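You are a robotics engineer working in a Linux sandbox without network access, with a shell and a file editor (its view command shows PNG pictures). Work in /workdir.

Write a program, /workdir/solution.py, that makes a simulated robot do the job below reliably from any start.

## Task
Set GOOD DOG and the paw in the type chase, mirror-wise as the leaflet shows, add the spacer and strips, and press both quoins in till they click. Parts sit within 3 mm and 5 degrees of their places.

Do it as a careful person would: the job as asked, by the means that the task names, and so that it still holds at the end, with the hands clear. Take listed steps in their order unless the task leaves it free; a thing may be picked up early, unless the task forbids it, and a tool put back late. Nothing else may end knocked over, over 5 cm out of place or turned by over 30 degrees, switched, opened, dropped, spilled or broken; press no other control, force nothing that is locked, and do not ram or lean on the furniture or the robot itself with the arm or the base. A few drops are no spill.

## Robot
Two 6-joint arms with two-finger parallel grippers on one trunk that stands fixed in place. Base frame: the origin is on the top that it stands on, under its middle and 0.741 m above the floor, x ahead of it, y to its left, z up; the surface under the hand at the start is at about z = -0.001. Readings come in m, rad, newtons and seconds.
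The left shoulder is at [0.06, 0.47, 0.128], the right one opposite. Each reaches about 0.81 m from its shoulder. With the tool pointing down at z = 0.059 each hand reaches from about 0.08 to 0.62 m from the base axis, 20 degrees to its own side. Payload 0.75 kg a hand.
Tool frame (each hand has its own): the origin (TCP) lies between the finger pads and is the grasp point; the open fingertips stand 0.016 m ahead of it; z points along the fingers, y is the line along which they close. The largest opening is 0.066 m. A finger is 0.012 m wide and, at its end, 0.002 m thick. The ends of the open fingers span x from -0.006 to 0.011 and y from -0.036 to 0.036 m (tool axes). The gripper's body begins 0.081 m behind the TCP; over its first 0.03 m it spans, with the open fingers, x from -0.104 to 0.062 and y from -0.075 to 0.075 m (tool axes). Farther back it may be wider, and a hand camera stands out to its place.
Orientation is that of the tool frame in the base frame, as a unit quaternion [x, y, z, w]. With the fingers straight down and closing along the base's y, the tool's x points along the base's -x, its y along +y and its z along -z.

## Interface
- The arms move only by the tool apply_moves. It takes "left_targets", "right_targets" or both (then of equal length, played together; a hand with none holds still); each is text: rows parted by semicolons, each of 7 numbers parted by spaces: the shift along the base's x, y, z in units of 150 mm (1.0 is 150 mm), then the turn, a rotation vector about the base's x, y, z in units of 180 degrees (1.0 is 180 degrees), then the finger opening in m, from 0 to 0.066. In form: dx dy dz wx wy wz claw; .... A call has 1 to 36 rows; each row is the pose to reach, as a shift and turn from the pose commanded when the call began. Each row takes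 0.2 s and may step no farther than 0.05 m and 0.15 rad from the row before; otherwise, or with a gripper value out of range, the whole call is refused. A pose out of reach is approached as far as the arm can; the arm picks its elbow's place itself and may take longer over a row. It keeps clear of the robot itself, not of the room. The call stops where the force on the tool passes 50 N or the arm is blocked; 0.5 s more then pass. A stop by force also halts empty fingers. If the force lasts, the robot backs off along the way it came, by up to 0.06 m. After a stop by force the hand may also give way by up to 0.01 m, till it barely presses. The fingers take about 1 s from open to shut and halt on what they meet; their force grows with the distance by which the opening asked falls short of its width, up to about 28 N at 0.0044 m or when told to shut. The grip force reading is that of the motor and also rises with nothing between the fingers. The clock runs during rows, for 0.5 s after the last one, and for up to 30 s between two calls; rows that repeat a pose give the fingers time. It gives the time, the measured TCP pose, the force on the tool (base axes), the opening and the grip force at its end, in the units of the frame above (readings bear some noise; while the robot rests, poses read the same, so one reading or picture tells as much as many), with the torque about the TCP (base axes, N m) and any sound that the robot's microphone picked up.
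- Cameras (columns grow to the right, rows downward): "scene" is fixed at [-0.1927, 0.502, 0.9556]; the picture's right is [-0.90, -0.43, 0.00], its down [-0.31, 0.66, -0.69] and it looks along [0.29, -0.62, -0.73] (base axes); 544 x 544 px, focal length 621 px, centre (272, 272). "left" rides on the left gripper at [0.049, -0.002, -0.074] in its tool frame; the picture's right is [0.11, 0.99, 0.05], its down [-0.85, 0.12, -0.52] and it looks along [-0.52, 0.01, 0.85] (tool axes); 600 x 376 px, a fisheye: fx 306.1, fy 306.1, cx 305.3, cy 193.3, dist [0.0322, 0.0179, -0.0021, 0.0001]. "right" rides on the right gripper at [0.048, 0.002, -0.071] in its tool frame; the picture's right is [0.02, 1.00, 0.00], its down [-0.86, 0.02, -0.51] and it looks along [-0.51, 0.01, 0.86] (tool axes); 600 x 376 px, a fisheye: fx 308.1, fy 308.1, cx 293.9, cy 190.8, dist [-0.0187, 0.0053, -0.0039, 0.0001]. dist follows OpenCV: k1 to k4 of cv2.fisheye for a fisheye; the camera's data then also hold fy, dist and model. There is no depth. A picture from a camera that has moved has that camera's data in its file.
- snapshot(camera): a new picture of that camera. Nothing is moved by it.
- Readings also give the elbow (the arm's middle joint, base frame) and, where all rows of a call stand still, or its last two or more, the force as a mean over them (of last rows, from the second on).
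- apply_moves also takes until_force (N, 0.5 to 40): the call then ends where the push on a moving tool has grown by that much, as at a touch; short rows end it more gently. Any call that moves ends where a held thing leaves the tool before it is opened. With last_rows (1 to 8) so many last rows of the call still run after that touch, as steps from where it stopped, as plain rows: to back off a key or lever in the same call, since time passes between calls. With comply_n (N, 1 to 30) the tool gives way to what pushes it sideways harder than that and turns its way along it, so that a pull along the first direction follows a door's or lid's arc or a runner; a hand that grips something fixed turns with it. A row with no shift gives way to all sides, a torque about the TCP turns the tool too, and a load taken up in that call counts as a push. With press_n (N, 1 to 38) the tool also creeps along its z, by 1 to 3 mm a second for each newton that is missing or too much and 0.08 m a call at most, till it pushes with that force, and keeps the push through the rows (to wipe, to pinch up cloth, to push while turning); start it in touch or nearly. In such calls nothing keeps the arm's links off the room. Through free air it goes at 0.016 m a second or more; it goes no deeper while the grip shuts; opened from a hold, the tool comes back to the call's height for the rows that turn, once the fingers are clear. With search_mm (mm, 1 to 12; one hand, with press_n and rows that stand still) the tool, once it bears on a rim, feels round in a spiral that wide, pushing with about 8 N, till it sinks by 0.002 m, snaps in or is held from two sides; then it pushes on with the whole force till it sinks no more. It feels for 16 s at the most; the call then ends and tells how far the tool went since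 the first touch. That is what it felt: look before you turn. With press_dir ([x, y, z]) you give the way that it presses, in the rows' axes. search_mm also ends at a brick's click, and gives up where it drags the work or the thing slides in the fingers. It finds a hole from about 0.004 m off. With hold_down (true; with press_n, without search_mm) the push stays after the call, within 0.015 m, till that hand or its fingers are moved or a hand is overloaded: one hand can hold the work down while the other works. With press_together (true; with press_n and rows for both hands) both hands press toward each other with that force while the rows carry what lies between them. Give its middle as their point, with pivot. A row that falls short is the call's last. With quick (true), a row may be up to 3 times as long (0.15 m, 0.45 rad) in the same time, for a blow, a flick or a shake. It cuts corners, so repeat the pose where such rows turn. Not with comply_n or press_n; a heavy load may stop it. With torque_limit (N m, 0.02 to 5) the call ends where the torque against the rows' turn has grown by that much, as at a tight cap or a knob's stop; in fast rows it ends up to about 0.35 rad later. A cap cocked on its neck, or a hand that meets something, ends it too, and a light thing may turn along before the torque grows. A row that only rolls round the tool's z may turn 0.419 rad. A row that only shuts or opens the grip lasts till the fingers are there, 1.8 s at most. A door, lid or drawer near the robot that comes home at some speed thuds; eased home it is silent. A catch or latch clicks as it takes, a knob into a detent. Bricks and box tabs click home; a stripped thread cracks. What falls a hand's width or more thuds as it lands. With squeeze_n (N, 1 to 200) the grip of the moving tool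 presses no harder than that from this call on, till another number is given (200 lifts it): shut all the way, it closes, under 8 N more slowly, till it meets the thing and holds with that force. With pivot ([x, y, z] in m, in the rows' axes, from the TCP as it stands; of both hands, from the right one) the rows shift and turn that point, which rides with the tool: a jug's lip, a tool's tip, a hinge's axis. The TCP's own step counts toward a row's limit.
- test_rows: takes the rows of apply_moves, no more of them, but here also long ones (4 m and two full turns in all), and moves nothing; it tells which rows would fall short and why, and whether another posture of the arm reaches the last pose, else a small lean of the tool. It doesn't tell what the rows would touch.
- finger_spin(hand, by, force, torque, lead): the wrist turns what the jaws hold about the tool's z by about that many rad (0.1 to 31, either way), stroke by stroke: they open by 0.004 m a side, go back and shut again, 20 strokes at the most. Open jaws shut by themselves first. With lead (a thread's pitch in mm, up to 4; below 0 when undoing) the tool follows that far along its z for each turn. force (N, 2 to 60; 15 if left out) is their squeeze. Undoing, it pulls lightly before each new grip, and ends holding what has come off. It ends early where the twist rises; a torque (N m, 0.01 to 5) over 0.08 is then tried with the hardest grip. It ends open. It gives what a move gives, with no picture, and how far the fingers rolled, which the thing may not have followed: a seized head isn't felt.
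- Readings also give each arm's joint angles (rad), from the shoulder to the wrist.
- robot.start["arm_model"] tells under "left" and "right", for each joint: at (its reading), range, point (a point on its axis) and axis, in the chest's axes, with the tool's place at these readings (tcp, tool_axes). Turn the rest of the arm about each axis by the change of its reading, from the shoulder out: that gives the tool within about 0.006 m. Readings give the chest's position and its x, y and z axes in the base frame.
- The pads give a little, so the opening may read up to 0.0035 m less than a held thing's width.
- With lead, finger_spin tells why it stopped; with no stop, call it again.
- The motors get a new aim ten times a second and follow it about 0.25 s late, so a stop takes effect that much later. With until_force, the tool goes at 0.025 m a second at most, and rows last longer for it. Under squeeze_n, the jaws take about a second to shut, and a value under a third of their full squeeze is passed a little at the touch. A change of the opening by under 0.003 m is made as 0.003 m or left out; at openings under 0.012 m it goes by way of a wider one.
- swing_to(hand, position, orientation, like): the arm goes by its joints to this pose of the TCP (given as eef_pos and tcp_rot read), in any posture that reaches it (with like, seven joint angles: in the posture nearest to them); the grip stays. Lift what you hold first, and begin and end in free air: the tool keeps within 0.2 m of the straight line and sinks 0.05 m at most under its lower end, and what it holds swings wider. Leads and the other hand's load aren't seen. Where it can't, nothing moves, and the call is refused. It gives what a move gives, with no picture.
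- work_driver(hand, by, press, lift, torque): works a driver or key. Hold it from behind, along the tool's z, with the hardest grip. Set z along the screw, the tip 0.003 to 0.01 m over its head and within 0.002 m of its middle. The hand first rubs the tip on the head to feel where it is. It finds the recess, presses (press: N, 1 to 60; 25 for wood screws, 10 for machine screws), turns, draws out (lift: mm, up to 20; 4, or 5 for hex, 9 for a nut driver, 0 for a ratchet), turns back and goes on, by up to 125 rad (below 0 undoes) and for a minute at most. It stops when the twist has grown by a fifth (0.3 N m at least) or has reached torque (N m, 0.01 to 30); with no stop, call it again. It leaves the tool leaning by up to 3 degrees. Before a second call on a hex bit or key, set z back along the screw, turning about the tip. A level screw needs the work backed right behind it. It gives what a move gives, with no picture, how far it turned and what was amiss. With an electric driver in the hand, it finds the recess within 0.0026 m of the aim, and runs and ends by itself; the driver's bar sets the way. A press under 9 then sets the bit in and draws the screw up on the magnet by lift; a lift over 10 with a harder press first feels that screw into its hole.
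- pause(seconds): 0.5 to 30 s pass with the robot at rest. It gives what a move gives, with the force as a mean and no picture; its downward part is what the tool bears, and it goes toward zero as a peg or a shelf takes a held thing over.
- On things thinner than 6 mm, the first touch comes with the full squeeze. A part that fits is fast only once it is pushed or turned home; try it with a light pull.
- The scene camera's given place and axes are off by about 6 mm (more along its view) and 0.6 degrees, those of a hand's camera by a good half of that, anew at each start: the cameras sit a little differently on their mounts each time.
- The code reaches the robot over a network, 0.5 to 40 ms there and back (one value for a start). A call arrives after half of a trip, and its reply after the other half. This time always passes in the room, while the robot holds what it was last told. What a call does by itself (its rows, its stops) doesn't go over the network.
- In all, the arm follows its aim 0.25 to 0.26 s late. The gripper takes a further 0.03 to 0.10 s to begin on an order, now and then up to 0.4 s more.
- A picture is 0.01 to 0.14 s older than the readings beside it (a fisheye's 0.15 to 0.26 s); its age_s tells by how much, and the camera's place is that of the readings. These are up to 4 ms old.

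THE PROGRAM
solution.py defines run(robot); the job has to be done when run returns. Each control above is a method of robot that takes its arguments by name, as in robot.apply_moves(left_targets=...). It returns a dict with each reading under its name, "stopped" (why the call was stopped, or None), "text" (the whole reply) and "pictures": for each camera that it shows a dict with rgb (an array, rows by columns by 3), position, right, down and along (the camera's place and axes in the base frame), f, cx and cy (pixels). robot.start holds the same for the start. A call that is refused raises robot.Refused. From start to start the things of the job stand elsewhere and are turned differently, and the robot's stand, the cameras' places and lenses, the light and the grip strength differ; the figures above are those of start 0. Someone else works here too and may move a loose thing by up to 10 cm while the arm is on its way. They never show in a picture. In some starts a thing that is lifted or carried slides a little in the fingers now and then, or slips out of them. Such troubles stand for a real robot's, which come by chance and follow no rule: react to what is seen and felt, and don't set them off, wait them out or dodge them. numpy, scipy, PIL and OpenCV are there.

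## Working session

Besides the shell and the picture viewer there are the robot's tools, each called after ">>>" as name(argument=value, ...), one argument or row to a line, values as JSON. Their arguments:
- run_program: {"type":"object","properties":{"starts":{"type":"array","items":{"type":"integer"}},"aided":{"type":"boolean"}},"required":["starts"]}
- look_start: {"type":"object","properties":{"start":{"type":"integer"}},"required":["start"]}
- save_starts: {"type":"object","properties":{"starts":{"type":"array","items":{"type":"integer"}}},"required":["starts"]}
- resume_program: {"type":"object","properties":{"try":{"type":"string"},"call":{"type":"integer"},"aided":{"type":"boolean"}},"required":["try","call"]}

Start 0 reads:
time: 0.0
left_eef_pos: [0.3951, 0.4698, 0.2032]
left_tcp_rot: [0.0, 1.0, 0.002, -0.007]
left_contact_force: [-0.4, 0.7, -0.8]
left_ft_torque: [-0.01, -0.04, -0.03]
left_width: 0.0659
left_grip_force: 0.1
left_joint angles: [0.002, -0.066, 0.0, 1.731, -0.003, 1.491, 0.002]
left_elbow: [0.0991, 0.4701, 0.431]
right_eef_pos: [0.264, -0.3249, 0.3348]
right_tcp_rot: [0.0, 1.0, -0.005, -0.004]
right_contact_force: [-0.4, 0.3, 0.8]
right_ft_torque: [0.0, 0.02, -0.02]
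right_width: 0.0659
right_grip_force: 0.1
right_joint angles: [0.62, -0.291, 0.0, 1.515, -0.003, 1.932, 0.618]
right_elbow: [0.0361, -0.487, 0.4321]
chest position: [0.0, -0.0001, 0.128]
chest axes: [[1.0, 0.0001, 0.0], [-0.0001, 1.0, 0.0], [0.0, 0.0, 1.0]]
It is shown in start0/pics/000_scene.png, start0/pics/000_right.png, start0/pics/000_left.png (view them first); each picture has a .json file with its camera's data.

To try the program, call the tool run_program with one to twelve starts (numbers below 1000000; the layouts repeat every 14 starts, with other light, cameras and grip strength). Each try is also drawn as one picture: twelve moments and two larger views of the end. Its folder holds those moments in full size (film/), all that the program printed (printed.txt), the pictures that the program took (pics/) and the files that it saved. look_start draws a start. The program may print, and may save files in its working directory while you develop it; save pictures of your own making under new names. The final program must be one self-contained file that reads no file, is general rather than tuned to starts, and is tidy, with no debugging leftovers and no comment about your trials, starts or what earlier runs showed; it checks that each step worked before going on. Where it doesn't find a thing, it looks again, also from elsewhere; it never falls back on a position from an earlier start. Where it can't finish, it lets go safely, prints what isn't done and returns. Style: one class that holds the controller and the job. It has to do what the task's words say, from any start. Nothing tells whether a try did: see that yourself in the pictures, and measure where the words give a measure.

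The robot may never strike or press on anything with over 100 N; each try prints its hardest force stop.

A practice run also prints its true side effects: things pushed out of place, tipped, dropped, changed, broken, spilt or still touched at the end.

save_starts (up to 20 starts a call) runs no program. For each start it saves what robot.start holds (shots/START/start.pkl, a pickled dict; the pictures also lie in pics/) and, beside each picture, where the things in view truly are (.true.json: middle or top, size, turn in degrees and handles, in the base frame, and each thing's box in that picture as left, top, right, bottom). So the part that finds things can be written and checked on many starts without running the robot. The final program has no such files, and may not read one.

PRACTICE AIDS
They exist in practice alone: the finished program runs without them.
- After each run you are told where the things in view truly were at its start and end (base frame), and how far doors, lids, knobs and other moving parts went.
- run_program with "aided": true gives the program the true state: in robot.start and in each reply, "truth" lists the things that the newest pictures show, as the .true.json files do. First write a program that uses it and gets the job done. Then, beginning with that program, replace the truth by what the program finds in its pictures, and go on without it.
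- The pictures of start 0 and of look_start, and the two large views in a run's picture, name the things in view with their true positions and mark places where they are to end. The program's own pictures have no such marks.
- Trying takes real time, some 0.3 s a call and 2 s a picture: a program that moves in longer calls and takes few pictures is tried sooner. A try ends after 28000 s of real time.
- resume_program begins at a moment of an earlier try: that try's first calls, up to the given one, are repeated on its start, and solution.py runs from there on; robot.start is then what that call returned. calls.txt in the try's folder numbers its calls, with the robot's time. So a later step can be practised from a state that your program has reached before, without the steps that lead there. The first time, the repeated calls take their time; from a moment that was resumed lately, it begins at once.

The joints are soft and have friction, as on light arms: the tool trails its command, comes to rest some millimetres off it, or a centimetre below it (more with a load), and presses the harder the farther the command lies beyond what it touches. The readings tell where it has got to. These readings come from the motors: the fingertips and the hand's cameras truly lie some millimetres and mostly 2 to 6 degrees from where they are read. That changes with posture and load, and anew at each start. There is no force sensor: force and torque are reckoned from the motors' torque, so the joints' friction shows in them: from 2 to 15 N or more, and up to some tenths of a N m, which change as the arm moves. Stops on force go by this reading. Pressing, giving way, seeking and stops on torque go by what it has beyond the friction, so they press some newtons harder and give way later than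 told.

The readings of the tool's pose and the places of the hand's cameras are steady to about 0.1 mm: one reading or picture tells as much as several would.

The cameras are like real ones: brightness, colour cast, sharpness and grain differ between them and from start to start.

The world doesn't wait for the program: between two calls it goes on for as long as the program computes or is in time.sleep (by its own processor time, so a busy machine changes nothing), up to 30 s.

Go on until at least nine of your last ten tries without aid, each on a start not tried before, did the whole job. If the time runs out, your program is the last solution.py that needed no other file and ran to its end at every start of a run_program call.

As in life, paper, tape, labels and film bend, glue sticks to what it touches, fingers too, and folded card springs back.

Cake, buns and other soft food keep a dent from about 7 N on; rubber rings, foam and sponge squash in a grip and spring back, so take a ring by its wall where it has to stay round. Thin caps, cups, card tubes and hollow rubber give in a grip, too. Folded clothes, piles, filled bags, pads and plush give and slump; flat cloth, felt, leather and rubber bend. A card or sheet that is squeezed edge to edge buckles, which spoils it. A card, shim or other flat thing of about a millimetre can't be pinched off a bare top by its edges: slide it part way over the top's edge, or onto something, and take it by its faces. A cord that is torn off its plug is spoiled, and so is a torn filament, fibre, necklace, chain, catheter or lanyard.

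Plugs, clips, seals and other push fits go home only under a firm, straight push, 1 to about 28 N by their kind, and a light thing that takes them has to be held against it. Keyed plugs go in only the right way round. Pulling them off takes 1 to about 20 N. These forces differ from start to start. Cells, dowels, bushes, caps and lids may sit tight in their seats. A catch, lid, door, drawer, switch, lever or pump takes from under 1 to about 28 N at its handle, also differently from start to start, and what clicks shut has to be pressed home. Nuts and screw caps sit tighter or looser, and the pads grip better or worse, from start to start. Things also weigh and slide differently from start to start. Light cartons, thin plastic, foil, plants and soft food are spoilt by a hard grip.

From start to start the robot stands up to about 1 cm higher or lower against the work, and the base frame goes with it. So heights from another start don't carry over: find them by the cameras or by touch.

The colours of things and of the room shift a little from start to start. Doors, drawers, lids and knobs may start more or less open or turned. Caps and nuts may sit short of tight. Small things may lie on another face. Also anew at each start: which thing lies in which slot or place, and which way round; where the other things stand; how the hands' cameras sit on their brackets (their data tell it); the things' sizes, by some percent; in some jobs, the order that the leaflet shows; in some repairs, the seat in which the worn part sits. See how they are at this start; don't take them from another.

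```bash
cd /workdir; ls -laR . | head -60; for f in start0/pics/*.json; do echo $f; cat $f; echo; done; nproc; free -g; python3 --version
```

```text
.:
total 16
drwxr-xr-x  4 agent agent 4096 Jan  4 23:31 .
drwxr-xr-x 22 root  root  4096 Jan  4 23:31 ..
drwxr-xr-x  2 agent agent 4096 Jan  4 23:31 pics
drwxr-xr-x  3 agent agent 4096 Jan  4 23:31 start0

./pics:
total 8
drwxr-xr-x 2 agent agent 4096 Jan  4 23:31 .
drwxr-xr-x 4 agent agent 4096 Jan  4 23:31 ..

./start0:
total 12
drwxr-xr-x 3 agent agent 4096 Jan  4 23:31 .
drwxr-xr-x 4 agent agent 4096 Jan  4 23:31 ..
drwxr-xr-x 2 agent agent 4096 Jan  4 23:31 pics

./start0/pics:
total 1084
drwxr-xr-x 2 agent agent   4096 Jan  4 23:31 .
drwxr-xr-x 3 agent agent   4096 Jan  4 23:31 ..
-rw-r--r-- 1 agent agent    273 Jan  1  1970 000_left.json
-rw-r--r-- 1 agent agent 272650 Jan  1  1970 000_left.png
-rw-r--r-- 1 agent agent    276 Jan  1  1970 000_right.json
-rw-r--r-- 1 agent agent 298306 Jan  1  1970 000_right.png
-rw-r--r-- 1 agent agent    198 Jan  1  1970 000_scene.json
-rw-r--r-- 1 agent agent 515275 Jan  1  1970 000_scene.png
start0/pics/000_left.json
{"position": [0.3474, 0.4672, 0.2766], "right": [-0.1067, 0.9932, -0.046], "down": [0.8526, 0.1152, 0.5097], "along": [0.5116, 0.0152, -0.8591], "f": 306.1, "cx": 305.3, "cy": 193.3, "fy": 306.1, "dist": [0.0322, 0.0179, -0.0021, 0.0001], "model": "fisheye", "age_s": 0.23}
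start0/pics/000_right.json
{"position": [0.2173, -0.3219, 0.4065], "right": [-0.0223, 0.9997, -0.0106], "down": [0.8661, 0.0247, 0.4992], "along": [0.4993, 0.002, -0.8664], "f": 308.1, "cx": 293.9, "cy": 190.8, "fy": 308.1, "dist": [-0.0187, 0.0053, -0.0039, 0.0001], "model": "fisheye", "age_s": 0.229}
start0/pics/000_scene.json
{"position": [-0.1927, 0.502, 0.9556], "right": [-0.904, -0.4275, 0.0], "down": [-0.3109, 0.6576, -0.6862], "along": [0.2933, -0.6204, -0.7274], "f": 620.7, "cx": 272.0, "cy": 272.0, "age_s": 0.051}
2
               total        used        free      shared  buff/cache   available
Mem:               3           0           3           0           0           3
Swap:              0           0           0
Python 3.13.15
```

View /workdir/start0/pics/000_scene.png

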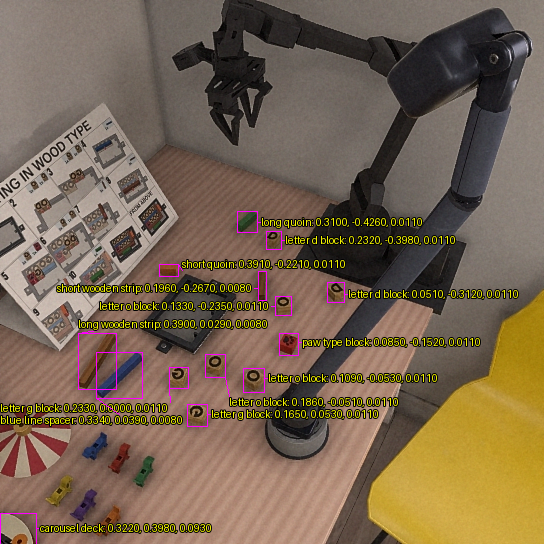

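View /workdir/start0/pics/000_right.png

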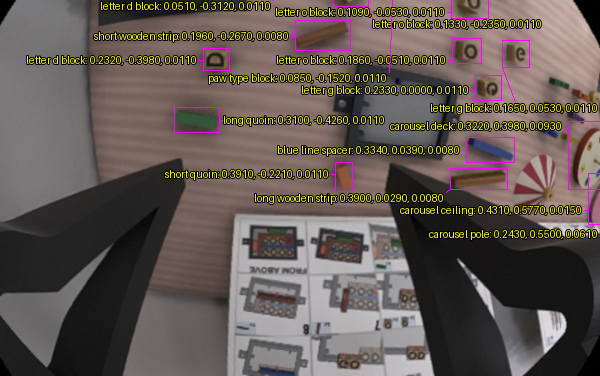

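View /workdir/start0/pics/000_left.png

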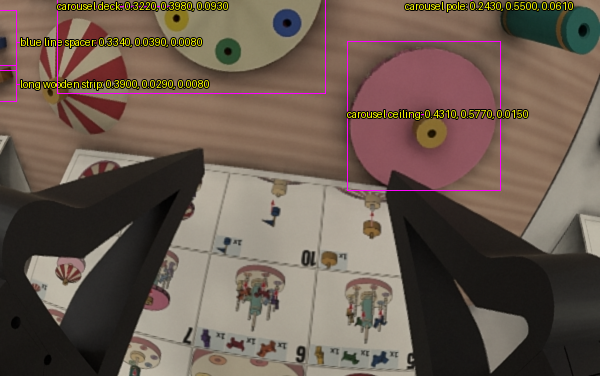

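>>> save_starts(
  starts=[0,1,2,3,4,5,6,7,8,9,10,11,12,13],
)

```text
shots/0: start.pkl, pics/000_scene.true.json, pics/000_right.true.json, pics/000_left.true.json
shots/1: start.pkl, pics/000_scene.true.json, pics/000_right.true.json, pics/000_left.true.json
shots/2: start.pkl, pics/000_scene.true.json, pics/000_right.true.json, pics/000_left.true.json
shots/3: start.pkl, pics/000_scene.true.json, pics/000_right.true.json, pics/000_left.true.json
shots/4: start.pkl, pics/000_scene.true.json, pics/000_right.true.json, pics/000_left.true.json
shots/5: start.pkl, pics/000_scene.true.json, pics/000_right.true.json, pics/000_left.true.json
shots/6: start.pkl, pics/000_scene.true.json, pics/000_right.true.json, pics/000_left.true.json
shots/7: start.pkl, pics/000_scene.true.json, pics/000_right.true.json, pics/000_left.true.json
shots/8: start.pkl, pics/000_scene.true.json, pics/000_right.true.json, pics/000_left.true.json
shots/9: start.pkl, pics/000_scene.true.json, pics/000_right.true.json, pics/000_left.true.json
shots/10: start.pkl, pics/000_scene.true.json, pics/000_right.true.json, pics/000_left.true.json
shots/11: start.pkl, pics/000_scene.true.json, pics/000_right.true.json, pics/000_left.true.json
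shots/12: start.pkl, pics/000_scene.true.json, pics/000_right.true.json, pics/000_left.true.json
shots/13: start.pkl, pics/000_scene.true.json, pics/000_right.true.json, pics/000_left.true.json
```

>>> look_start(
  start=1,
)

```text
time: 0.0
left_eef_pos: [0.395, 0.4709, 0.2029]
left_tcp_rot: [0.0, 1.0, 0.0, -0.008]
left_contact_force: [-0.4, -0.2, -0.2]
left_ft_torque: [-0.02, 0.01, -0.01]
left_width: 0.0659
left_grip_force: 0.1
left_joint angles: [-0.002, -0.066, 0.0, 1.735, 0.0, 1.491, -0.003]
left_elbow: [0.0989, 0.4699, 0.4312]
right_eef_pos: [0.278, -0.3129, 0.3054]
right_tcp_rot: [-0.001, 1.0, -0.004, -0.004]
right_contact_force: [-0.5, 0.4, 1.0]
right_ft_torque: [-0.01, 0.0, 0.0]
right_width: 0.0659
right_grip_force: 0.1
right_joint angles: [0.627, -0.262, 0.0, 1.59, -0.002, 1.824, 0.623]
right_elbow: [0.0439, -0.482, 0.4331]
chest position: [0.0001, -0.0001, 0.1279]
chest axes: [[1.0, -0.0002, 0.0], [0.0002, 1.0, 0.0], [0.0, 0.0, 1.0]]
pictures: runs/002_start1/pics/000_scene.png, runs/002_start1/pics/000_right.png, runs/002_start1/pics/000_left.png
```

```bash
cd /workdir; ls shots/0 shots/0/pics; cat shots/0/pics/000_scene.true.json; echo; python3 -c "
import pickle
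d=pickle.load(open('shots/0/start.pkl','rb'))
for k,v in d.items():
    if k=='pictures':
        for c,p in v.items(): print(c,{a:(b if a!='rgb' else b.shape) for a,b in p.items()})
    else: print(k,repr(v))
"; pip list 2>/dev/null
```

```text
shots/0:
pics
start.pkl

shots/0/pics:
000_left.json
000_left.png
000_left.true.json
000_right.json
000_right.png
000_right.true.json
000_scene.json
000_scene.png
000_scene.true.json
{"time_s": 0.0, "things": [{"name": "letter d block", "centre": [0.051, -0.312, 0.011], "size": [0.023, 0.027, 0.024], "yaw": -123.0, "tilt": 0, "foot_top_z": [-0.001, 0.023], "box": [327, 282, 344, 302]}, {"name": "letter o block", "centre": [0.186, -0.051, 0.011], "size": [0.027, 0.027, 0.024], "yaw": 4.0, "tilt": 0, "foot_top_z": [-0.001, 0.023], "box": [205, 354, 225, 377]}, {"name": "letter o block", "centre": [0.133, -0.235, 0.011], "size": [0.027, 0.027, 0.024], "yaw": 125.0, "tilt": 0, "foot_top_z": [-0.001, 0.023], "box": [275, 296, 291, 315]}, {"name": "letter g block", "centre": [0.165, 0.053, 0.011], "size": [0.025, 0.027, 0.024], "yaw": -81.0, "tilt": 0, "foot_top_z": [-0.001, 0.023], "box": [187, 404, 207, 426]}, {"name": "paw type block", "centre": [0.085, -0.152, 0.011], "size": [0.027, 0.027, 0.024], "yaw": 91.0, "tilt": 0, "foot_top_z": [-0.001, 0.023], "box": [279, 333, 298, 355]}, {"name": "letter g block", "centre": [0.233, 0.0, 0.011], "size": [0.025, 0.027, 0.024], "yaw": -164.0, "tilt": 0, "foot_top_z": [-0.001, 0.023], "box": [169, 367, 188, 388]}, {"name": "letter o block", "centre": [0.109, -0.053, 0.011], "size": [0.027, 0.027, 0.024], "yaw": -102.0, "tilt": 0, "foot_top_z": [-0.001, 0.023], "box": [243, 368, 264, 392]}, {"name": "letter d block", "centre": [0.232, -0.398, 0.011], "size": [0.023, 0.027, 0.024], "yaw": -2.0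, "tilt": 0, "foot_top_z": [-0.001, 0.023], "box": [266, 231, 281, 249]}, {"name": "blue line spacer", "centre": [0.334, 0.039, 0.008], "size": [0.101, 0.012, 0.018], "yaw": -100.0, "tilt": 0, "foot_top_z": [-0.001, 0.017], "box": [96, 352, 142, 398]}, {"name": "short wooden strip", "centre": [0.196, -0.267, 0.008], "size": [0.066, 0.014, 0.018], "yaw": -66.0, "tilt": 0, "foot_top_z": [-0.001, 0.017], "box": [258, 271, 266, 300]}, {"name": "long wooden strip", "centre": [0.39, 0.029, 0.008], "size": [0.116, 0.014, 0.018], "yaw": -82.0, "tilt": 0, "foot_top_z": [-0.001, 0.017], "box": [78, 333, 116, 389]}, {"name": "short quoin", "centre": [0.391, -0.221, 0.011], "size": [0.014, 0.035, 0.023], "yaw": -68.0, "tilt": 0, "foot_top_z": [-0.001, 0.022], "box": [159, 264, 178, 276]}, {"name": "long quoin", "centre": [0.31, -0.426, 0.011], "size": [0.056, 0.014, 0.023], "yaw": -102.0, "tilt": 0, "foot_top_z": [-0.001, 0.022], "box": [237, 211, 257, 232]}, {"name": "carousel deck", "centre": [0.322, 0.398, 0.093], "size": [0.145, 0.145, 0.187], "yaw": -93.0, "tilt": 0, "foot_top_z": [-0.001, 0.186], "box": [0, 513, 36, 544]}, {"name": "carousel ceiling", "centre": [0.431, 0.577, 0.015], "size": [0.146, 0.146, 0.031], "yaw": -93.0, "tilt": 0, "foot_top_z": [-0.001, 0.03]}, {"name": "carousel pole", "centre": [0.243, 0.55, 0.061], "size": [0.012, 0.012, 0.114], "yaw": -93.0, "tilt": 0, "foot_top_z": [0.004, 0.118]}]}
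stopped None
text 'time: 0.0\nleft_eef_pos: [0.3951, 0.4698, 0.2032]\nleft_tcp_rot: [0.0, 1.0, 0.002, -0.007]\nleft_contact_force: [-0.4, 0.7, -0.8]\nleft_ft_torque: [-0.01, -0.04, -0.03]\nleft_width: 0.0659\nleft_grip_force: 0.1\nleft_joint angles: [0.002, -0.066, 0.0, 1.731, -0.003, 1.491, 0.002]\nleft_elbow: [0.0991, 0.4701, 0.431]\nright_eef_pos: [0.264, -0.3249, 0.3348]\nright_tcp_rot: [0.0, 1.0, -0.005, -0.004]\nright_contact_force: [-0.4, 0.3, 0.8]\nright_ft_torque: [0.0, 0.02, -0.02]\nright_width: 0.0659\nright_grip_force: 0.1\nright_joint angles: [0.62, -0.291, 0.0, 1.515, -0.003, 1.932, 0.618]\nright_elbow: [0.0361, -0.487, 0.4321]\nchest position: [0.0, -0.0001, 0.128]\nchest axes: [[1.0, 0.0001, 0.0], [-0.0001, 1.0, 0.0], [0.0, 0.0, 1.0]]'
time 0.0
left_eef_pos [0.3951, 0.4698, 0.2032]
left_tcp_rot [0.0, 1.0, 0.002, -0.007]
left_contact_force [-0.4, 0.7, -0.8]
left_ft_torque [-0.01, -0.04, -0.03]
left_width 0.0659
left_grip_force 0.1
left_joint angles [0.002, -0.066, 0.0, 1.731, -0.003, 1.491, 0.002]
left_elbow [0.0991, 0.4701, 0.431]
right_eef_pos [0.264, -0.3249, 0.3348]
right_tcp_rot [0.0, 1.0, -0.005, -0.004]
right_contact_force [-0.4, 0.3, 0.8]
right_ft_torque [0.0, 0.02, -0.02]
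right_width 0.0659
right_grip_force 0.1
right_joint angles [0.62, -0.291, 0.0, 1.515, -0.003, 1.932, 0.618]
right_elbow [0.0361, -0.487, 0.4321]
chest position [0.0, -0.0001, 0.128]
chest axes [[1.0, 0.0001, 0.0], [-0.0001, 1.0, 0.0], [0.0, 0.0, 1.0]]
scene {'position': array([-0.1927,  0.502 ,  0.9556]), 'right': array([-0.904 , -0.4275,  0.    ]), 'down': array([-0.3109,  0.6576, -0.6862]), 'along': array([ 0.2933, -0.6204, -0.7274]), 'f': 620.7, 'cx': 272.0, 'cy': 272.0, 'age_s': 0.051, 'rgb': (544, 544, 3)}
right {'position': array([ 0.2173, -0.3219,  0.4065]), 'right': array([-0.0223,  0.9997, -0.0106]), 'down': array([0.8661, 0.0247, 0.4992]), 'along': array([ 0.4993,  0.002 , -0.8664]), 'f': 308.1, 'cx': 293.9, 'cy': 190.8, 'fy': 308.1, 'dist': array([-0.0187,  0.0053, -0.0039,  0.0001]), 'model': 'fisheye', 'age_s': 0.229, 'rgb': (376, 600, 3)}
left {'position': array([0.3474, 0.4672, 0.2766]), 'right': array([-0.1067,  0.9932, -0.046 ]), 'down': array([0.8526, 0.1152, 0.5097]), 'along': array([ 0.5116,  0.0152, -0.8591]), 'f': 306.1, 'cx': 305.3, 'cy': 193.3, 'fy': 306.1, 'dist': array([ 0.0322,  0.0179, -0.0021,  0.0001]), 'model': 'fisheye', 'age_s': 0.23, 'rgb': (376, 600, 3)}
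arm_model {'left': {'at': [0.00244, -0.06685, 0.0, 1.73206, -0.00297, 1.49069, 0.00157], 'range': [[-3.05433, 3.05433], [-1.81514, 1.22173], [0.0, 0.0], [0.03491, 3.10669], [-3.05433, 3.05433], [-1.8326, 2.19911], [-3.05433, 3.05433]], 'point': [[0.06, 0.47, -0.048], [0.06, 0.47, 0.0], [0.06, 0.47, 0.0], [0.0994, 0.4699, 0.3033], [0.2985, 0.4694, 0.2845], [0.3981, 0.4692, 0.2751], [0.3966, 0.4695, 0.1703]], 'axis': [[0.0, 0.0, -1.0], [0.0025, 1.0, 0.0], [0.0, 0.0, 0.0], [0.0025, 1.0, 0.0], [-0.9955, 0.0024, 0.0943], [0.0027, 1.0, 0.0029], [0.0142, -0.0029, 0.9999]], 'slides': [False, False, False, False, False, False, False], 'tcp': [0.3953, 0.4698, 0.0753], 'tool_axes': [[-0.9999, 0.0004, 0.0134], [0.0004, 1.0, 0.0029], [-0.0134, 0.0029, -0.9999]]}, 'right': {'at': [0.61994, -0.29147, 0.0, 1.51512, -0.00262, 1.93138, 0.6182], 'range': [[-3.05433, 3.05433], [-1.81514, 1.22173], [0.0, 0.0], [0.03491, 3.10669], [-3.05433, 3.05433], [-1.8326, 2.19911], [-3.05433, 3.05433]], 'point': [[0.06, -0.47, -0.048], [0.06, -0.47, 0.0], [0.06, -0.47, 0.0], [0.0362, -0.487, 0.3045], [0.1893, -0.3777, 0.3726], [0.2658, -0.3231, 0.4066], [0.2649, -0.3241, 0.3019]], 'axis': [[0.0, 0.0, 1.0], [-0.581, 0.8139, 0.0], [0.0, 0.0, 0.0], [-0.581, 0.8139, 0.0], [0.7653, 0.5463, 0.3404], [-0.5802, 0.8145, -0.0025], [-0.0094, -0.0098, -0.9999]], 'slides': [False, False, False, False, False, False, False], 'tcp': [0.264, -0.325, 0.2069], 'tool_axes': [[-1.0, 0.0001, 0.0086], [0.0, 1.0, -0.0098], [-0.0086, -0.0098, -0.9999]]}}
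```

View /workdir/runs/002_start1/pics/000_scene.png

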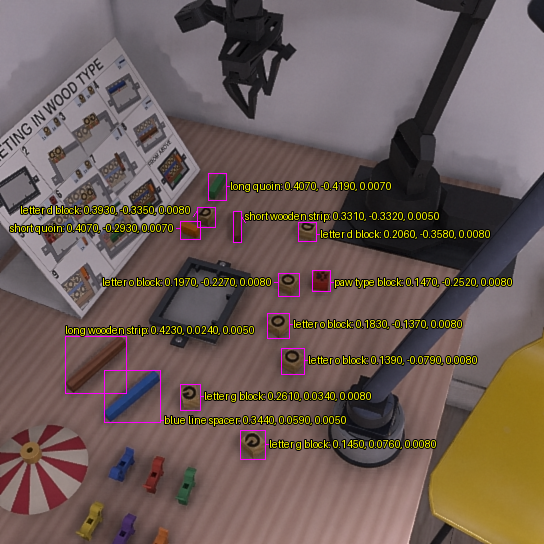

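View /workdir/runs/002_start1/pics/000_right.png

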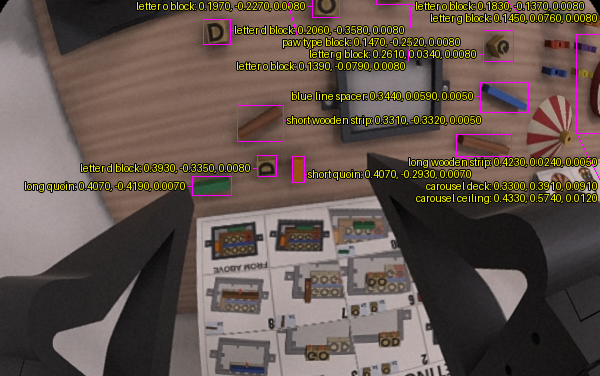

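```bash
cd /workdir; mkdir -p v; python3 -c "
import cv2,numpy as np,json
for k in range(2):
    ims=[cv2.imread(f'shots/{i}/pics/000_scene.png') for i in range(k*6,k*6+6)]
    cv2.imwrite(f'v/sc{k}.png',np.vstack([np.hstack(ims[:3]),np.hstack(ims[3:])]))
ims=[cv2.imread(f'shots/{i}/pics/000_right.png') for i in range(12)]
cv2.imwrite('v/r.png',np.vstack([np.hstack(ims[j*3:j*3+3]) for j in range(4)]))
for i in range(14):
    t=json.load(open(f'shots/{i}/pics/000_scene.true.json'))
    print(i,[k for k in t], open(f'shots/{i}/pics/000_scene.json').read()[:45])
    print('   ',' | '.join(f\"{x['name'].replace('letter ','').replace(' block','')[:7]} {x['centre'][0]:.2f},{x['centre'][1]:.2f} t{x['tilt']}\" for x in t['things'] if 'carou' not in x['name']))
    print('   ',{x['name'][:9]:tuple(round(v*1000) for v in x['size']) for x in t['things'] if 'carou' not in x['name']}, t['things'][0]['foot_top_z'])
"
```

```text
0 ['time_s', 'things'] {"position": [-0.1927, 0.502, 0.9556], "right
    d 0.05,-0.31 t0 | o 0.19,-0.05 t0 | o 0.13,-0.23 t0 | g 0.17,0.05 t0 | paw typ 0.09,-0.15 t0 | g 0.23,0.00 t0 | o 0.11,-0.05 t0 | d 0.23,-0.40 t0 | blue li 0.33,0.04 t0 | short w 0.20,-0.27 t0 | long wo 0.39,0.03 t0 | short q 0.39,-0.22 t0 | long qu 0.31,-0.43 t0
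    {'letter d ': (23, 27, 24), 'letter o ': (27, 27, 24), 'letter g ': (25, 27, 24), 'paw type ': (27, 27, 24), 'blue line': (101, 12, 18), 'short woo': (66, 14, 18), 'long wood': (116, 14, 18), 'short quo': (14, 35, 23), 'long quoi': (56, 14, 23)} [-0.001, 0.023]
1 ['time_s', 'things'] {"position": [-0.0804, 0.5703, 0.944], "right
    d 0.21,-0.36 t0 | o 0.18,-0.14 t0 | o 0.20,-0.23 t0 | g 0.14,0.08 t0 | paw typ 0.15,-0.25 t0 | g 0.26,0.03 t0 | o 0.14,-0.08 t0 | d 0.39,-0.34 t0 | blue li 0.34,0.06 t0 | short w 0.33,-0.33 t0 | long wo 0.42,0.02 t0 | short q 0.41,-0.29 t0 | long qu 0.41,-0.42 t0
    {'letter d ': (22, 26, 23), 'letter o ': (26, 26, 23), 'letter g ': (24, 26, 23), 'paw type ': (26, 26, 23), 'blue line': (98, 12, 17), 'short woo': (64, 14, 17), 'long wood': (112, 14, 17), 'short quo': (14, 34, 22), 'long quoi': (54, 14, 22)} [-0.004, 0.02]
2 ['time_s', 'things'] {"position": [-0.2828, 0.9042, 0.9838], "righ
    d 0.21,-0.42 t0 | o 0.42,-0.05 t0 | o 0.23,-0.23 t0 | g 0.22,0.04 t0 | paw typ 0.14,-0.28 t0 | g 0.33,0.06 t0 | o 0.32,-0.04 t0 | d 0.35,-0.44 t0 | blue li 0.49,-0.12 t0 | short w 0.24,-0.31 t0 | long wo 0.49,0.01 t0 | short q 0.47,-0.23 t0 | long qu 0.46,-0.29 t0
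    {'letter d ': (24, 28, 25), 'letter o ': (28, 28, 25), 'letter g ': (26, 28, 25), 'paw type ': (28, 28, 25), 'blue line': (105, 13, 18), 'short woo': (69, 15, 18), 'long wood': (120, 15, 18), 'short quo': (15, 36, 24), 'long quoi': (58, 15, 24)} [-0.007, 0.018]
3 ['time_s', 'things'] {"position": [-0.2077, 0.5229, 0.851], "right
    d 0.27,-0.43 t0 | o 0.33,-0.02 t0 | o 0.37,-0.31 t0 | g 0.21,-0.02 t0 | paw typ 0.18,-0.28 t0 | g 0.25,-0.09 t0 | o 0.25,-0.16 t0 | d 0.31,-0.39 t0 | blue li 0.38,0.03 t0 | short w 0.46,-0.33 t0 | long wo 0.45,-0.00 t0 | short q 0.46,-0.27 t0 | long qu 0.39,-0.42 t0
    {'letter d ': (24, 28, 25), 'letter o ': (28, 28, 25), 'letter g ': (26, 28, 25), 'paw type ': (28, 28, 25), 'blue line': (106, 13, 18), 'short woo': (69, 15, 18), 'long wood': (121, 15, 18), 'short quo': (15, 37, 24), 'long quoi': (58, 15, 24)} [-0.003, 0.022]
4 ['time_s', 'things'] {"position": [-0.2665, 0.5287, 0.908], "right
    d 0.06,-0.31 t0 | o 0.15,-0.13 t0 | o 0.26,-0.28 t0 | g 0.14,-0.06 t0 | paw typ 0.18,-0.23 t0 | g 0.20,-0.02 t0 | o 0.32,-0.03 t0 | d 0.19,-0.40 t0 | blue li 0.41,0.06 t0 | short w 0.32,-0.29 t0 | long wo 0.42,-0.08 t0 | short q 0.41,-0.17 t0 | long qu 0.34,-0.41 t0
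    {'letter d ': (22, 26, 23), 'letter o ': (26, 26, 23), 'letter g ': (24, 26, 23), 'paw type ': (26, 26, 23), 'blue line': (96, 12, 17), 'short woo': (63, 14, 17), 'long wood': (110, 14, 17), 'short quo': (14, 33, 22), 'long quoi': (53, 14, 22)} [-0.006, 0.016]
5 ['time_s', 'things'] {"position": [-0.2849, -0.4161, 0.9134], "rig
    d 0.11,-0.32 t0 | o 0.20,-0.15 t0 | o 0.15,-0.28 t0 | g 0.27,-0.05 t0 | paw typ 0.17,-0.20 t0 | g 0.32,-0.06 t0 | o 0.28,-0.00 t0 | d 0.25,-0.44 t0 | blue li 0.35,0.04 t0 | short w 0.23,-0.30 t0 | long wo 0.42,0.04 t0 | short q 0.41,-0.27 t0 | long qu 0.40,-0.39 t0
    {'letter d ': (21, 25, 22), 'letter o ': (25, 25, 22), 'letter g ': (23, 25, 22), 'paw type ': (25, 25, 22), 'blue line': (93, 11, 16), 'short woo': (61, 13, 16), 'long wood': (106, 13, 16), 'short quo': (13, 32, 21), 'long quoi': (51, 13, 21)} [-0.008, 0.015]
6 ['time_s', 'things'] {"position": [-0.3679, 0.7546, 1.1601], "righ
    d 0.16,-0.34 t0 | o 0.19,-0.09 t0 | o 0.27,-0.26 t0 | g 0.07,-0.05 t0 | paw typ 0.11,-0.17 t0 | g 0.16,0.02 t0 | o 0.23,0.00 t0 | d 0.28,-0.39 t0 | blue li 0.34,0.02 t0 | short w 0.22,-0.27 t0 | long wo 0.43,0.02 t0 | short q 0.39,-0.25 t0 | long qu 0.38,-0.42 t0 | leaflet 0.58,0.40 t0
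    {'letter d ': (23, 27, 25), 'letter o ': (27, 27, 25), 'letter g ': (25, 27, 25), 'paw type ': (27, 27, 25), 'blue line': (103, 13, 18), 'short woo': (67, 15, 18), 'long wood': (118, 15, 18), 'short quo': (15, 36, 23), 'long quoi': (57, 15, 23), 'leaflet': (393, 180, 248)} [-0.001, 0.023]
7 ['time_s', 'things'] {"position": [-0.092, 0.5355, 0.974], "right"
    d 0.04,-0.31 t0 | o 0.19,-0.14 t0 | o 0.19,-0.26 t0 | g 0.12,-0.06 t0 | paw typ 0.17,-0.31 t0 | g 0.28,0.08 t0 | o 0.17,-0.06 t0 | d 0.36,-0.34 t0 | blue li 0.33,-0.01 t0 | short w 0.32,-0.33 t0 | long wo 0.40,-0.05 t0 | short q 0.38,-0.26 t0 | long qu 0.31,-0.43 t0
    {'letter d ': (21, 24, 22), 'letter o ': (24, 24, 22), 'letter g ': (22, 24, 22), 'paw type ': (24, 24, 22), 'blue line': (91, 11, 16), 'short woo': (60, 13, 16), 'long wood': (105, 13, 16), 'short quo': (13, 32, 21), 'long quoi': (50, 13, 21)} [-0.01, 0.012]
8 ['time_s', 'things'] {"position": [0.1632, 0.3684, 0.7992], "right
    d 0.20,-0.33 t0 | o 0.17,-0.14 t0 | o 0.11,-0.24 t0 | g 0.24,0.05 t0 | paw typ 0.16,-0.20 t0 | g 0.15,0.01 t0 | o 0.19,-0.05 t0 | d 0.17,-0.39 t0 | blue li 0.38,0.02 t0 | short w 0.25,-0.34 t0 | long wo 0.38,-0.12 t0 | short q 0.38,-0.30 t0 | long qu 0.34,-0.45 t0 | blue ca 0.32,0.14 t0 | red car 0.27,0.14 t0 | green c 0.22,0.15 t0
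    {'letter d ': (22, 26, 23), 'letter o ': (26, 26, 23), 'letter g ': (24, 26, 23), 'paw type ': (26, 26, 23), 'blue line': (98, 12, 17), 'short woo': (64, 14, 17), 'long wood': (112, 14, 17), 'short quo': (14, 34, 22), 'long quoi': (54, 14, 22), 'blue card': (48, 12, 29), 'red card ': (48, 12, 29), 'green car': (48, 12, 29)} [-0.009, 0.014]
9 ['time_s', 'things'] {"position": [-0.1965, 0.4994, 0.9301], "righ
    d 0.21,-0.27 t0 | o 0.27,0.01 t0 | o 0.20,-0.19 t0 | g 0.15,0.02 t0 | paw typ 0.14,-0.21 t0 | g 0.27,0.08 t0 | o 0.21,0.01 t0 | d 0.28,-0.28 t0 | blue li 0.34,0.06 t0 | short w 0.35,-0.28 t0 | long wo 0.41,0.08 t0 | short q 0.41,-0.28 t0 | long qu 0.43,-0.35 t0 | leaflet 0.59,0.42 t0
    {'letter d ': (23, 28, 25), 'letter o ': (28, 28, 25), 'letter g ': (26, 28, 25), 'paw type ': (28, 28, 25), 'blue line': (105, 13, 18), 'short woo': (68, 15, 18), 'long wood': (120, 15, 18), 'short quo': (15, 36, 23), 'long quoi': (58, 15, 23), 'leaflet': (416, 191, 263)} [0.0, 0.025]
10 ['time_s', 'things'] {"position": [0.0291, 0.7243, 0.7977], "right
    d 0.13,-0.31 t0 | o 0.26,-0.12 t0 | o 0.20,-0.27 t0 | g 0.33,0.05 t0 | paw typ 0.15,-0.25 t0 | g 0.23,-0.04 t0 | o 0.18,-0.11 t0 | d 0.32,-0.42 t0 | blue li 0.38,-0.04 t0 | short w 0.38,-0.40 t0 | long wo 0.45,-0.04 t0 | short q 0.37,-0.32 t0 | long qu 0.28,-0.49 t0
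    {'letter d ': (21, 24, 22), 'letter o ': (24, 24, 22), 'letter g ': (22, 24, 22), 'paw type ': (24, 24, 22), 'blue line': (92, 11, 16), 'short woo': (60, 13, 16), 'long wood': (105, 13, 16), 'short quo': (13, 32, 21), 'long quoi': (51, 13, 21)} [-0.01, 0.012]
11 ['time_s', 'things'] {"position": [-0.1519, -0.2224, 0.9825], "rig
    d 0.07,-0.24 t0 | o 0.41,-0.11 t0 | o 0.22,-0.30 t0 | g 0.18,0.06 t0 | paw typ 0.13,-0.27 t0 | g 0.28,0.08 t0 | o 0.15,-0.12 t0 | d 0.18,-0.36 t0 | blue li 0.36,0.07 t0 | short w 0.36,-0.27 t0 | long wo 0.47,0.05 t0 | short q 0.41,-0.26 t0 | long qu 0.38,-0.37 t0 | red car 0.26,0.18 t0 | blue ca 0.31,0.18 t0 | green c 0.21,0.18 t0
    {'letter d ': (23, 27, 24), 'letter o ': (27, 27, 24), 'letter g ': (25, 27, 24), 'paw type ': (27, 27, 24), 'blue line': (101, 12, 17), 'short woo': (66, 14, 17), 'long wood': (115, 14, 17), 'short quo': (14, 35, 23), 'long quoi': (56, 14, 23), 'red card ': (46, 11, 28), 'blue card': (46, 11, 28), 'green car': (46, 11, 28)} [-0.007, 0.017]
12 ['time_s', 'things'] {"position": [-0.0776, 0.8802, 1.193], "right
    d 0.08,-0.27 t0 | o 0.27,-0.03 t0 | o 0.15,-0.17 t0 | g 0.08,-0.06 t0 | paw typ 0.28,-0.34 t0 | g 0.24,0.08 t0 | o 0.17,-0.02 t0 | d 0.24,-0.27 t0 | blue li 0.36,0.00 t0 | short w 0.34,-0.32 t0 | long wo 0.42,0.03 t0 | short q 0.39,-0.34 t0 | long qu 0.36,-0.45 t0
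    {'letter d ': (23, 27, 24), 'letter o ': (27, 27, 24), 'letter g ': (25, 27, 24), 'paw type ': (27, 27, 24), 'blue line': (103, 13, 18), 'short woo': (67, 15, 18), 'long wood': (118, 15, 18), 'short quo': (15, 36, 23), 'long quoi': (57, 15, 23)} [-0.002, 0.022]
13 ['time_s', 'things'] {"position": [-0.3175, 0.5837, 0.7529], "righ
    d 0.20,-0.33 t0 | o 0.16,-0.09 t0 | o 0.16,-0.24 t0 | g 0.22,0.08 t0 | paw typ 0.23,-0.24 t0 | g 0.20,0.03 t0 | o 0.19,-0.04 t0 | d 0.28,-0.39 t0 | blue li 0.36,0.04 t0 | short w 0.42,-0.34 t0 | long wo 0.41,-0.07 t0 | short q 0.40,-0.24 t0 | long qu 0.38,-0.41 t0
    {'letter d ': (23, 27, 24), 'letter o ': (27, 27, 24), 'letter g ': (25, 27, 24), 'paw type ': (27, 27, 24), 'blue line': (103, 13, 18), 'short woo': (67, 15, 18), 'long wood': (117, 15, 18), 'short quo': (15, 36, 23), 'long quoi': (57, 15, 23)} [-0.007, 0.017]
```

View /workdir/v/sc0.png

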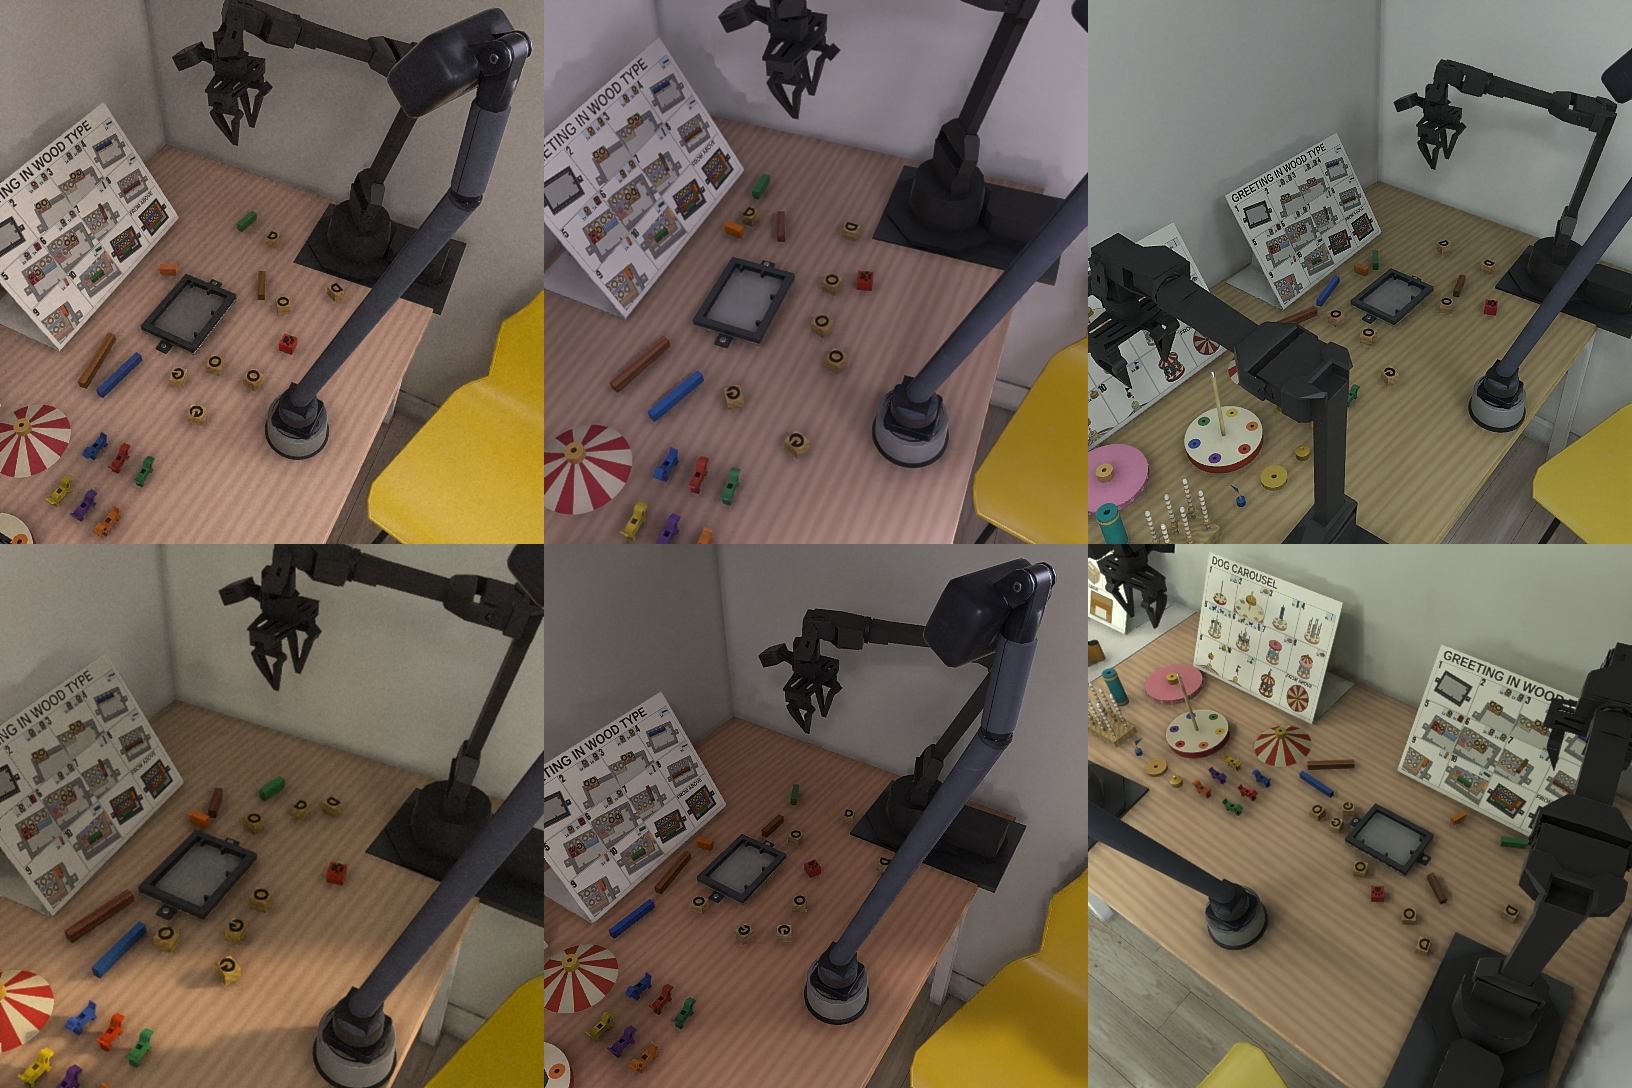

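```bash
cd /workdir; mkdir -p dev; cat > dev/cam.py <<'E'
import numpy as np, json, cv2
def load(p):
    c=json.load(open(p+'.json')); c['rgb']=cv2.imread(p+'.png')[:,:,::-1].copy(); return c
def Rc(c): return np.array([c['right'],c['down'],c['along']],float).T
def rays(c,uv):
    uv=np.atleast_2d(np.array(uv,float))
    x=(uv[:,0]-c['cx'])/c['f']; y=(uv[:,1]-c['cy'])/c.get('fy',c['f'])
    if c.get('model')=='fisheye':
        td=np.hypot(x,y); th=td.copy(); k=c['dist']
        for _ in range(10):
            th=td/(1+k[0]*th**2+k[1]*th**4+k[2]*th**6+k[3]*th**8)
        s=np.sin(th)/np.maximum(td,1e-9)
        d=np.c_[x*s,y*s,np.cos(th)]
    else:
        d=np.c_[x,y,np.ones_like(x)]; d/=np.linalg.norm(d,axis=1)[:,None]
    return d@Rc(c).T
def proj(c,P):
    q=(np.atleast_2d(P)-np.array(c['position']))@Rc(c)
    if c.get('model')=='fisheye':
        r=np.hypot(q[:,0],q[:,1]); th=np.arctan2(r,q[:,2]); k=c['dist']
        td=th*(1+k[0]*th**2+k[1]*th**4+k[2]*th**6+k[3]*th**8); s=td/np.maximum(r,1e-9)
        return np.c_[c['cx']+c['f']*q[:,0]*s,c['cy']+c['fy']*q[:,1]*s]
    return np.c_[c['cx']+c['f']*q[:,0]/q[:,2],c['cy']+c['f']*q[:,1]/q[:,2]]
def onz(c,uv,z):
    d=rays(c,uv); p=np.array(c['position']); return p+d*((z-p[2])/d[:,2])[:,None]
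E
cd dev; python3 -c "
from cam import *
s=load('../shots/0/pics/000_scene'); r=load('../shots/0/pics/000_right')
print(onz(s,[[60,349],[178,218],[297,432]],0)); print(onz(r,[[232,214]],0))
print(onz(s,[[190,276],[236,296],[190,344],[142,321]],0.012))
for z in (.2,.22,.24,.26): print(onz(s,[[105,103]],z))
"
cd ..; cat > solution.py <<'E'
import numpy as np
from scipy.spatial.transform import Rotation as Ro
DOWN=Ro.from_quat([0,1,0,0])
class C:
    def __init__(s,robot):
        s.r=robot; s.last=robot.start
        s.p=np.array(s.last['right_eef_pos']); s.R=Ro.from_quat(s.last['right_tcp_rot']); s.w=0.066
    def go(s,p,R,w=None,hold=2,**k):
        if w is not None: s.w=w
        d=np.array(p)-s.p; rv=(R*s.R.inv()).as_rotvec()
        n=int(max(1,np.ceil(np.linalg.norm(d)/0.03),np.ceil(np.linalg.norm(rv)/0.12)))
        rows=[' '.join('%.6f'%v for v in [*(d*t/0.15),*(rv*t/np.pi),s.w]) for t in list(np.arange(1,n+1)/n)+[1]*hold]
        s.last=s.r.apply_moves(right_targets=';'.join(rows),**k)
        s.p=np.array(p,float); s.R=R
        print('cmd',s.p.round(4),'err',((np.array(s.last['right_eef_pos'])-s.p)*1000).round(1),np.degrees((Ro.from_quat(s.last['right_tcp_rot'])*R.inv()).as_rotvec()).round(2),list(s.last['pictures']))
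def ori(yaw,pitch=0): return Ro.from_euler('z',yaw,degrees=True)*Ro.from_euler('y',-pitch,degrees=True)*DOWN
def run(robot):
    c=C(robot)
    for z,x in ((0.2,0.44),(0.13,0.42),(0.08,0.40)):
        for y in (-0.28,-0.19,-0.10,-0.01):
            c.go([x,y,z],ori(0,45))
            r=robot.snapshot(camera='right')
    print(c.last['text']); print(r['text'])
    c.go([0.32,-0.135,0.13],ori(0,0)); robot.snapshot(camera='right')
    c.go([0.31,-0.135,0.10],ori(0,-15)); robot.snapshot(camera='right')
    c.go([0.31,-0.135,0.06],ori(0,0)); robot.snapshot(camera='right')
    c.go([0.27,-0.135,0.05],ori(0,0)); robot.snapshot(camera='right')
    c.go([0.30,-0.135,0.06],ori(90,0)); robot.snapshot(camera='right')
    c.go([0.27,-0.135,0.06],ori(170,0)); robot.snapshot(camera='right')
    c.go([0.30,-0.135,0.06],ori(45,0))
    c.go([0.30,-0.16,0.06],ori(-90,0)); robot.snapshot(camera='right')
    robot.snapshot(camera='scene')
E
```

```text
[[ 0.47001614  0.04002176  0.        ]
 [ 0.46170818 -0.37512453  0.        ]
 [-0.00592229  0.00732951  0.        ]]
[[ 0.49787995 -0.42045958  0.        ]]
[[ 0.33687971 -0.21964994  0.012     ]
 [ 0.22496149 -0.21161889  0.012     ]
 [ 0.24772109 -0.06818743  0.012     ]
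 [ 0.36035914 -0.07624342  0.012     ]]
[[ 0.67557032 -0.45468865  0.2       ]]
[[ 0.65258804 -0.42936603  0.22      ]]
[[ 0.62960577 -0.40404341  0.24      ]]
[[ 0.6066235  -0.37872079  0.26      ]]
```

>>> run_program(
  starts=[0],
  aided=true,
)

```text
start 0: the program ran to its end; ended at 47 s after 40 calls; force stops 0; side effects: none; picture: runs/003_start0/film.png
truly, at the start (base frame, m): letter d block middle [0.051, -0.312, 0.011], turned -123.0 degrees; letter o block middle [0.186, -0.051, 0.011], turned 4.0 degrees; letter o block middle [0.133, -0.235, 0.011], turned 125.0 degrees; letter g block middle [0.165, 0.053, 0.011], turned -81.0 degrees; paw type block middle [0.085, -0.152, 0.011], turned 91.0 degrees; letter g block middle [0.233, 0.0, 0.011], turned -164.0 degrees; letter o block middle [0.109, -0.053, 0.011], turned -102.0 degrees; letter d block middle [0.232, -0.398, 0.011], turned -2.0 degrees; blue line spacer middle [0.334, 0.039, 0.008], turned -100.0 degrees; short wooden strip middle [0.196, -0.267, 0.008], turned -66.0 degrees; long wooden strip middle [0.39, 0.029, 0.008], turned -82.0 degrees; short quoin middle [0.391, -0.221, 0.011], turned -68.0 degrees; long quoin middle [0.31, -0.426, 0.011], turned -102.0 degrees; carousel deck middle [0.322, 0.398, 0.093], turned -93.0 degrees; carousel ceiling middle [0.431, 0.577, 0.015], turned -93.0 degrees; carousel pole middle [0.243, 0.55, 0.061], turned -93.0 degrees
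truly, at the end (base frame, m): letter d block middle [0.051, -0.312, 0.011], turned -123.0 degrees; letter o block middle [0.186, -0.051, 0.011], turned 4.0 degrees; letter o block middle [0.133, -0.235, 0.011], turned 125.0 degrees; letter g block middle [0.165, 0.053, 0.011], turned -81.0 degrees; paw type block middle [0.085, -0.152, 0.011], turned 91.0 degrees; letter g block middle [0.233, 0.0, 0.011], turned -164.0 degrees; letter o block middle [0.109, -0.053, 0.011], turned -102.0 degrees; letter d block middle [0.232, -0.398, 0.011], turned -2.0 degrees; blue line spacer middle [0.334, 0.039, 0.008], turned -100.0 degrees; short wooden strip middle [0.196, -0.267, 0.008], turned -66.0 degrees; long wooden strip middle [0.39, 0.029, 0.008], turned -82.0 degrees; short quoin middle [0.391, -0.221, 0.011], turned -68.0 degrees; long quoin middle [0.31, -0.426, 0.011], turned -102.0 degrees; carousel deck middle [0.322, 0.398, 0.093], turned -93.0 degrees; carousel ceiling middle [0.431, 0.577, 0.015], turned -93.0 degrees; carousel pole middle [0.243, 0.55, 0.061], turned -93.0 degrees
cmd [ 0.44 -0.28  0.2 ] err [-1.4  1.8  1.6] [ 0.26  0.08 -0.02] []
cmd [ 0.44 -0.19  0.2 ] err [-4.5 -3.5 -6.8] [-0.18  0.59  0.42] []
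cmd [ 0.44 -0.1   0.2 ] err [-2.7 -1.  -7.9] [-0.52  0.44  0.65] []
cmd [ 0.44 -0.01  0.2 ] err [-0.6 -0.5 -8.3] [-0.54  0.33  0.4 ] []
cmd [ 0.42 -0.28  0.13] err [-1.2 -0.3 -4.5] [-0.41  0.44  0.08] []
cmd [ 0.42 -0.19  0.13] err [-4.6 -4.1 -4.2] [-0.33  0.08  0.49] []
cmd [ 0.42 -0.1   0.13] err [-5.  -5.  -4.8] [-0.34  0.08  0.23] []
cmd [ 0.42 -0.01  0.13] err [-5.  -2.5 -5.1] [-0.54 -0.03  0.4 ] []
cmd [ 0.4  -0.28  0.08] err [-1.4 -2.5 -4.2] [-0.36  0.33 -0.03] []
cmd [ 0.4  -0.19  0.08] err [-3.9 -4.2 -4.1] [-0.28  0.08  0.38] []
cmd [ 0.4  -0.1   0.08] err [-1.9 -5.  -4.3] [-0.39  0.08  0.34] []
cmd [ 0.4  -0.01  0.08] err [-1.1 -4.7 -6.4] [-0.49 -0.03  0.29] []
time: 23.3
left_eef_pos: [0.3951, 0.4698, 0.2032]
left_tcp_rot: [0.0, 1.0, 0.002, -0.007]
left_contact_force: [2.9, -0.1, 1.8]
left_mean force: [1.89, -0.09, 0.86]
left_ft_torque: [-0.02, 0.17, 0.02]
left_width: 0.0659
left_grip_force: 0.0
left_joint angles: [0.002, -0.066, 0.0, 1.731, -0.003, 1.491, 0.002]
left_elbow: [0.0991, 0.4701, 0.431]
right_eef_pos: [0.3989, -0.0147, 0.0736]
right_tcp_rot: [-0.004, 0.924, -0.003, 0.383]
right_contact_force: [-4.4, -9.2, 0.5]
right_mean force: [-3.29, -7.82, 0.17]
right_ft_torque: [0.12, -0.01, 0.16]
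right_width: 0.0659
right_grip_force: 0.0
right_joint angles: [1.162, 0.621, 0.0, 1.37, -0.885, 0.995, 1.599]
right_elbow: [0.1491, -0.265, 0.3371]
right joints allow a turn about the tool's z of: [1.396, -4.538]
chest position: [0.0, -0.0001, 0.128]
chest axes: [[1.0, 0.0, 0.0], [0.0, 1.0, 0.0], [0.0, 0.0, 1.0]]
taken
cmd [ 0.32  -0.135  0.13 ] err [-0.1  0.7 -8.3] [-0.69  0.11  0.11] []
cmd [ 0.31  -0.135  0.1  ] err [-1.5 -3.2 -2.7] [-0.5  -0.07 -0.28] []
cmd [ 0.31  -0.135  0.06 ] err [-2.2 -2.9 -8.7] [-1.03  0.8   0.11] []
cmd [ 0.27  -0.135  0.05 ] err [-2.2 -3.3 -7.8] [-0.92  0.57  0.23] []
cmd [ 0.3   -0.135  0.06 ] err [-3.4 -4.1 -2.6] [-0.32  0.97  0.16] []
cmd [ 0.27  -0.135  0.06 ] err [-0.7 -3.1 -5.8] [-1.6   1.41 -0.44] []
cmd [ 0.3   -0.135  0.06 ] err [-3.9 -3.9 -2.7] [-0.2   0.78  0.39] []
cmd [ 0.3  -0.16  0.06] err [-1.9 -0.8 -6.8] [-1.7   0.24  0.32] []
```

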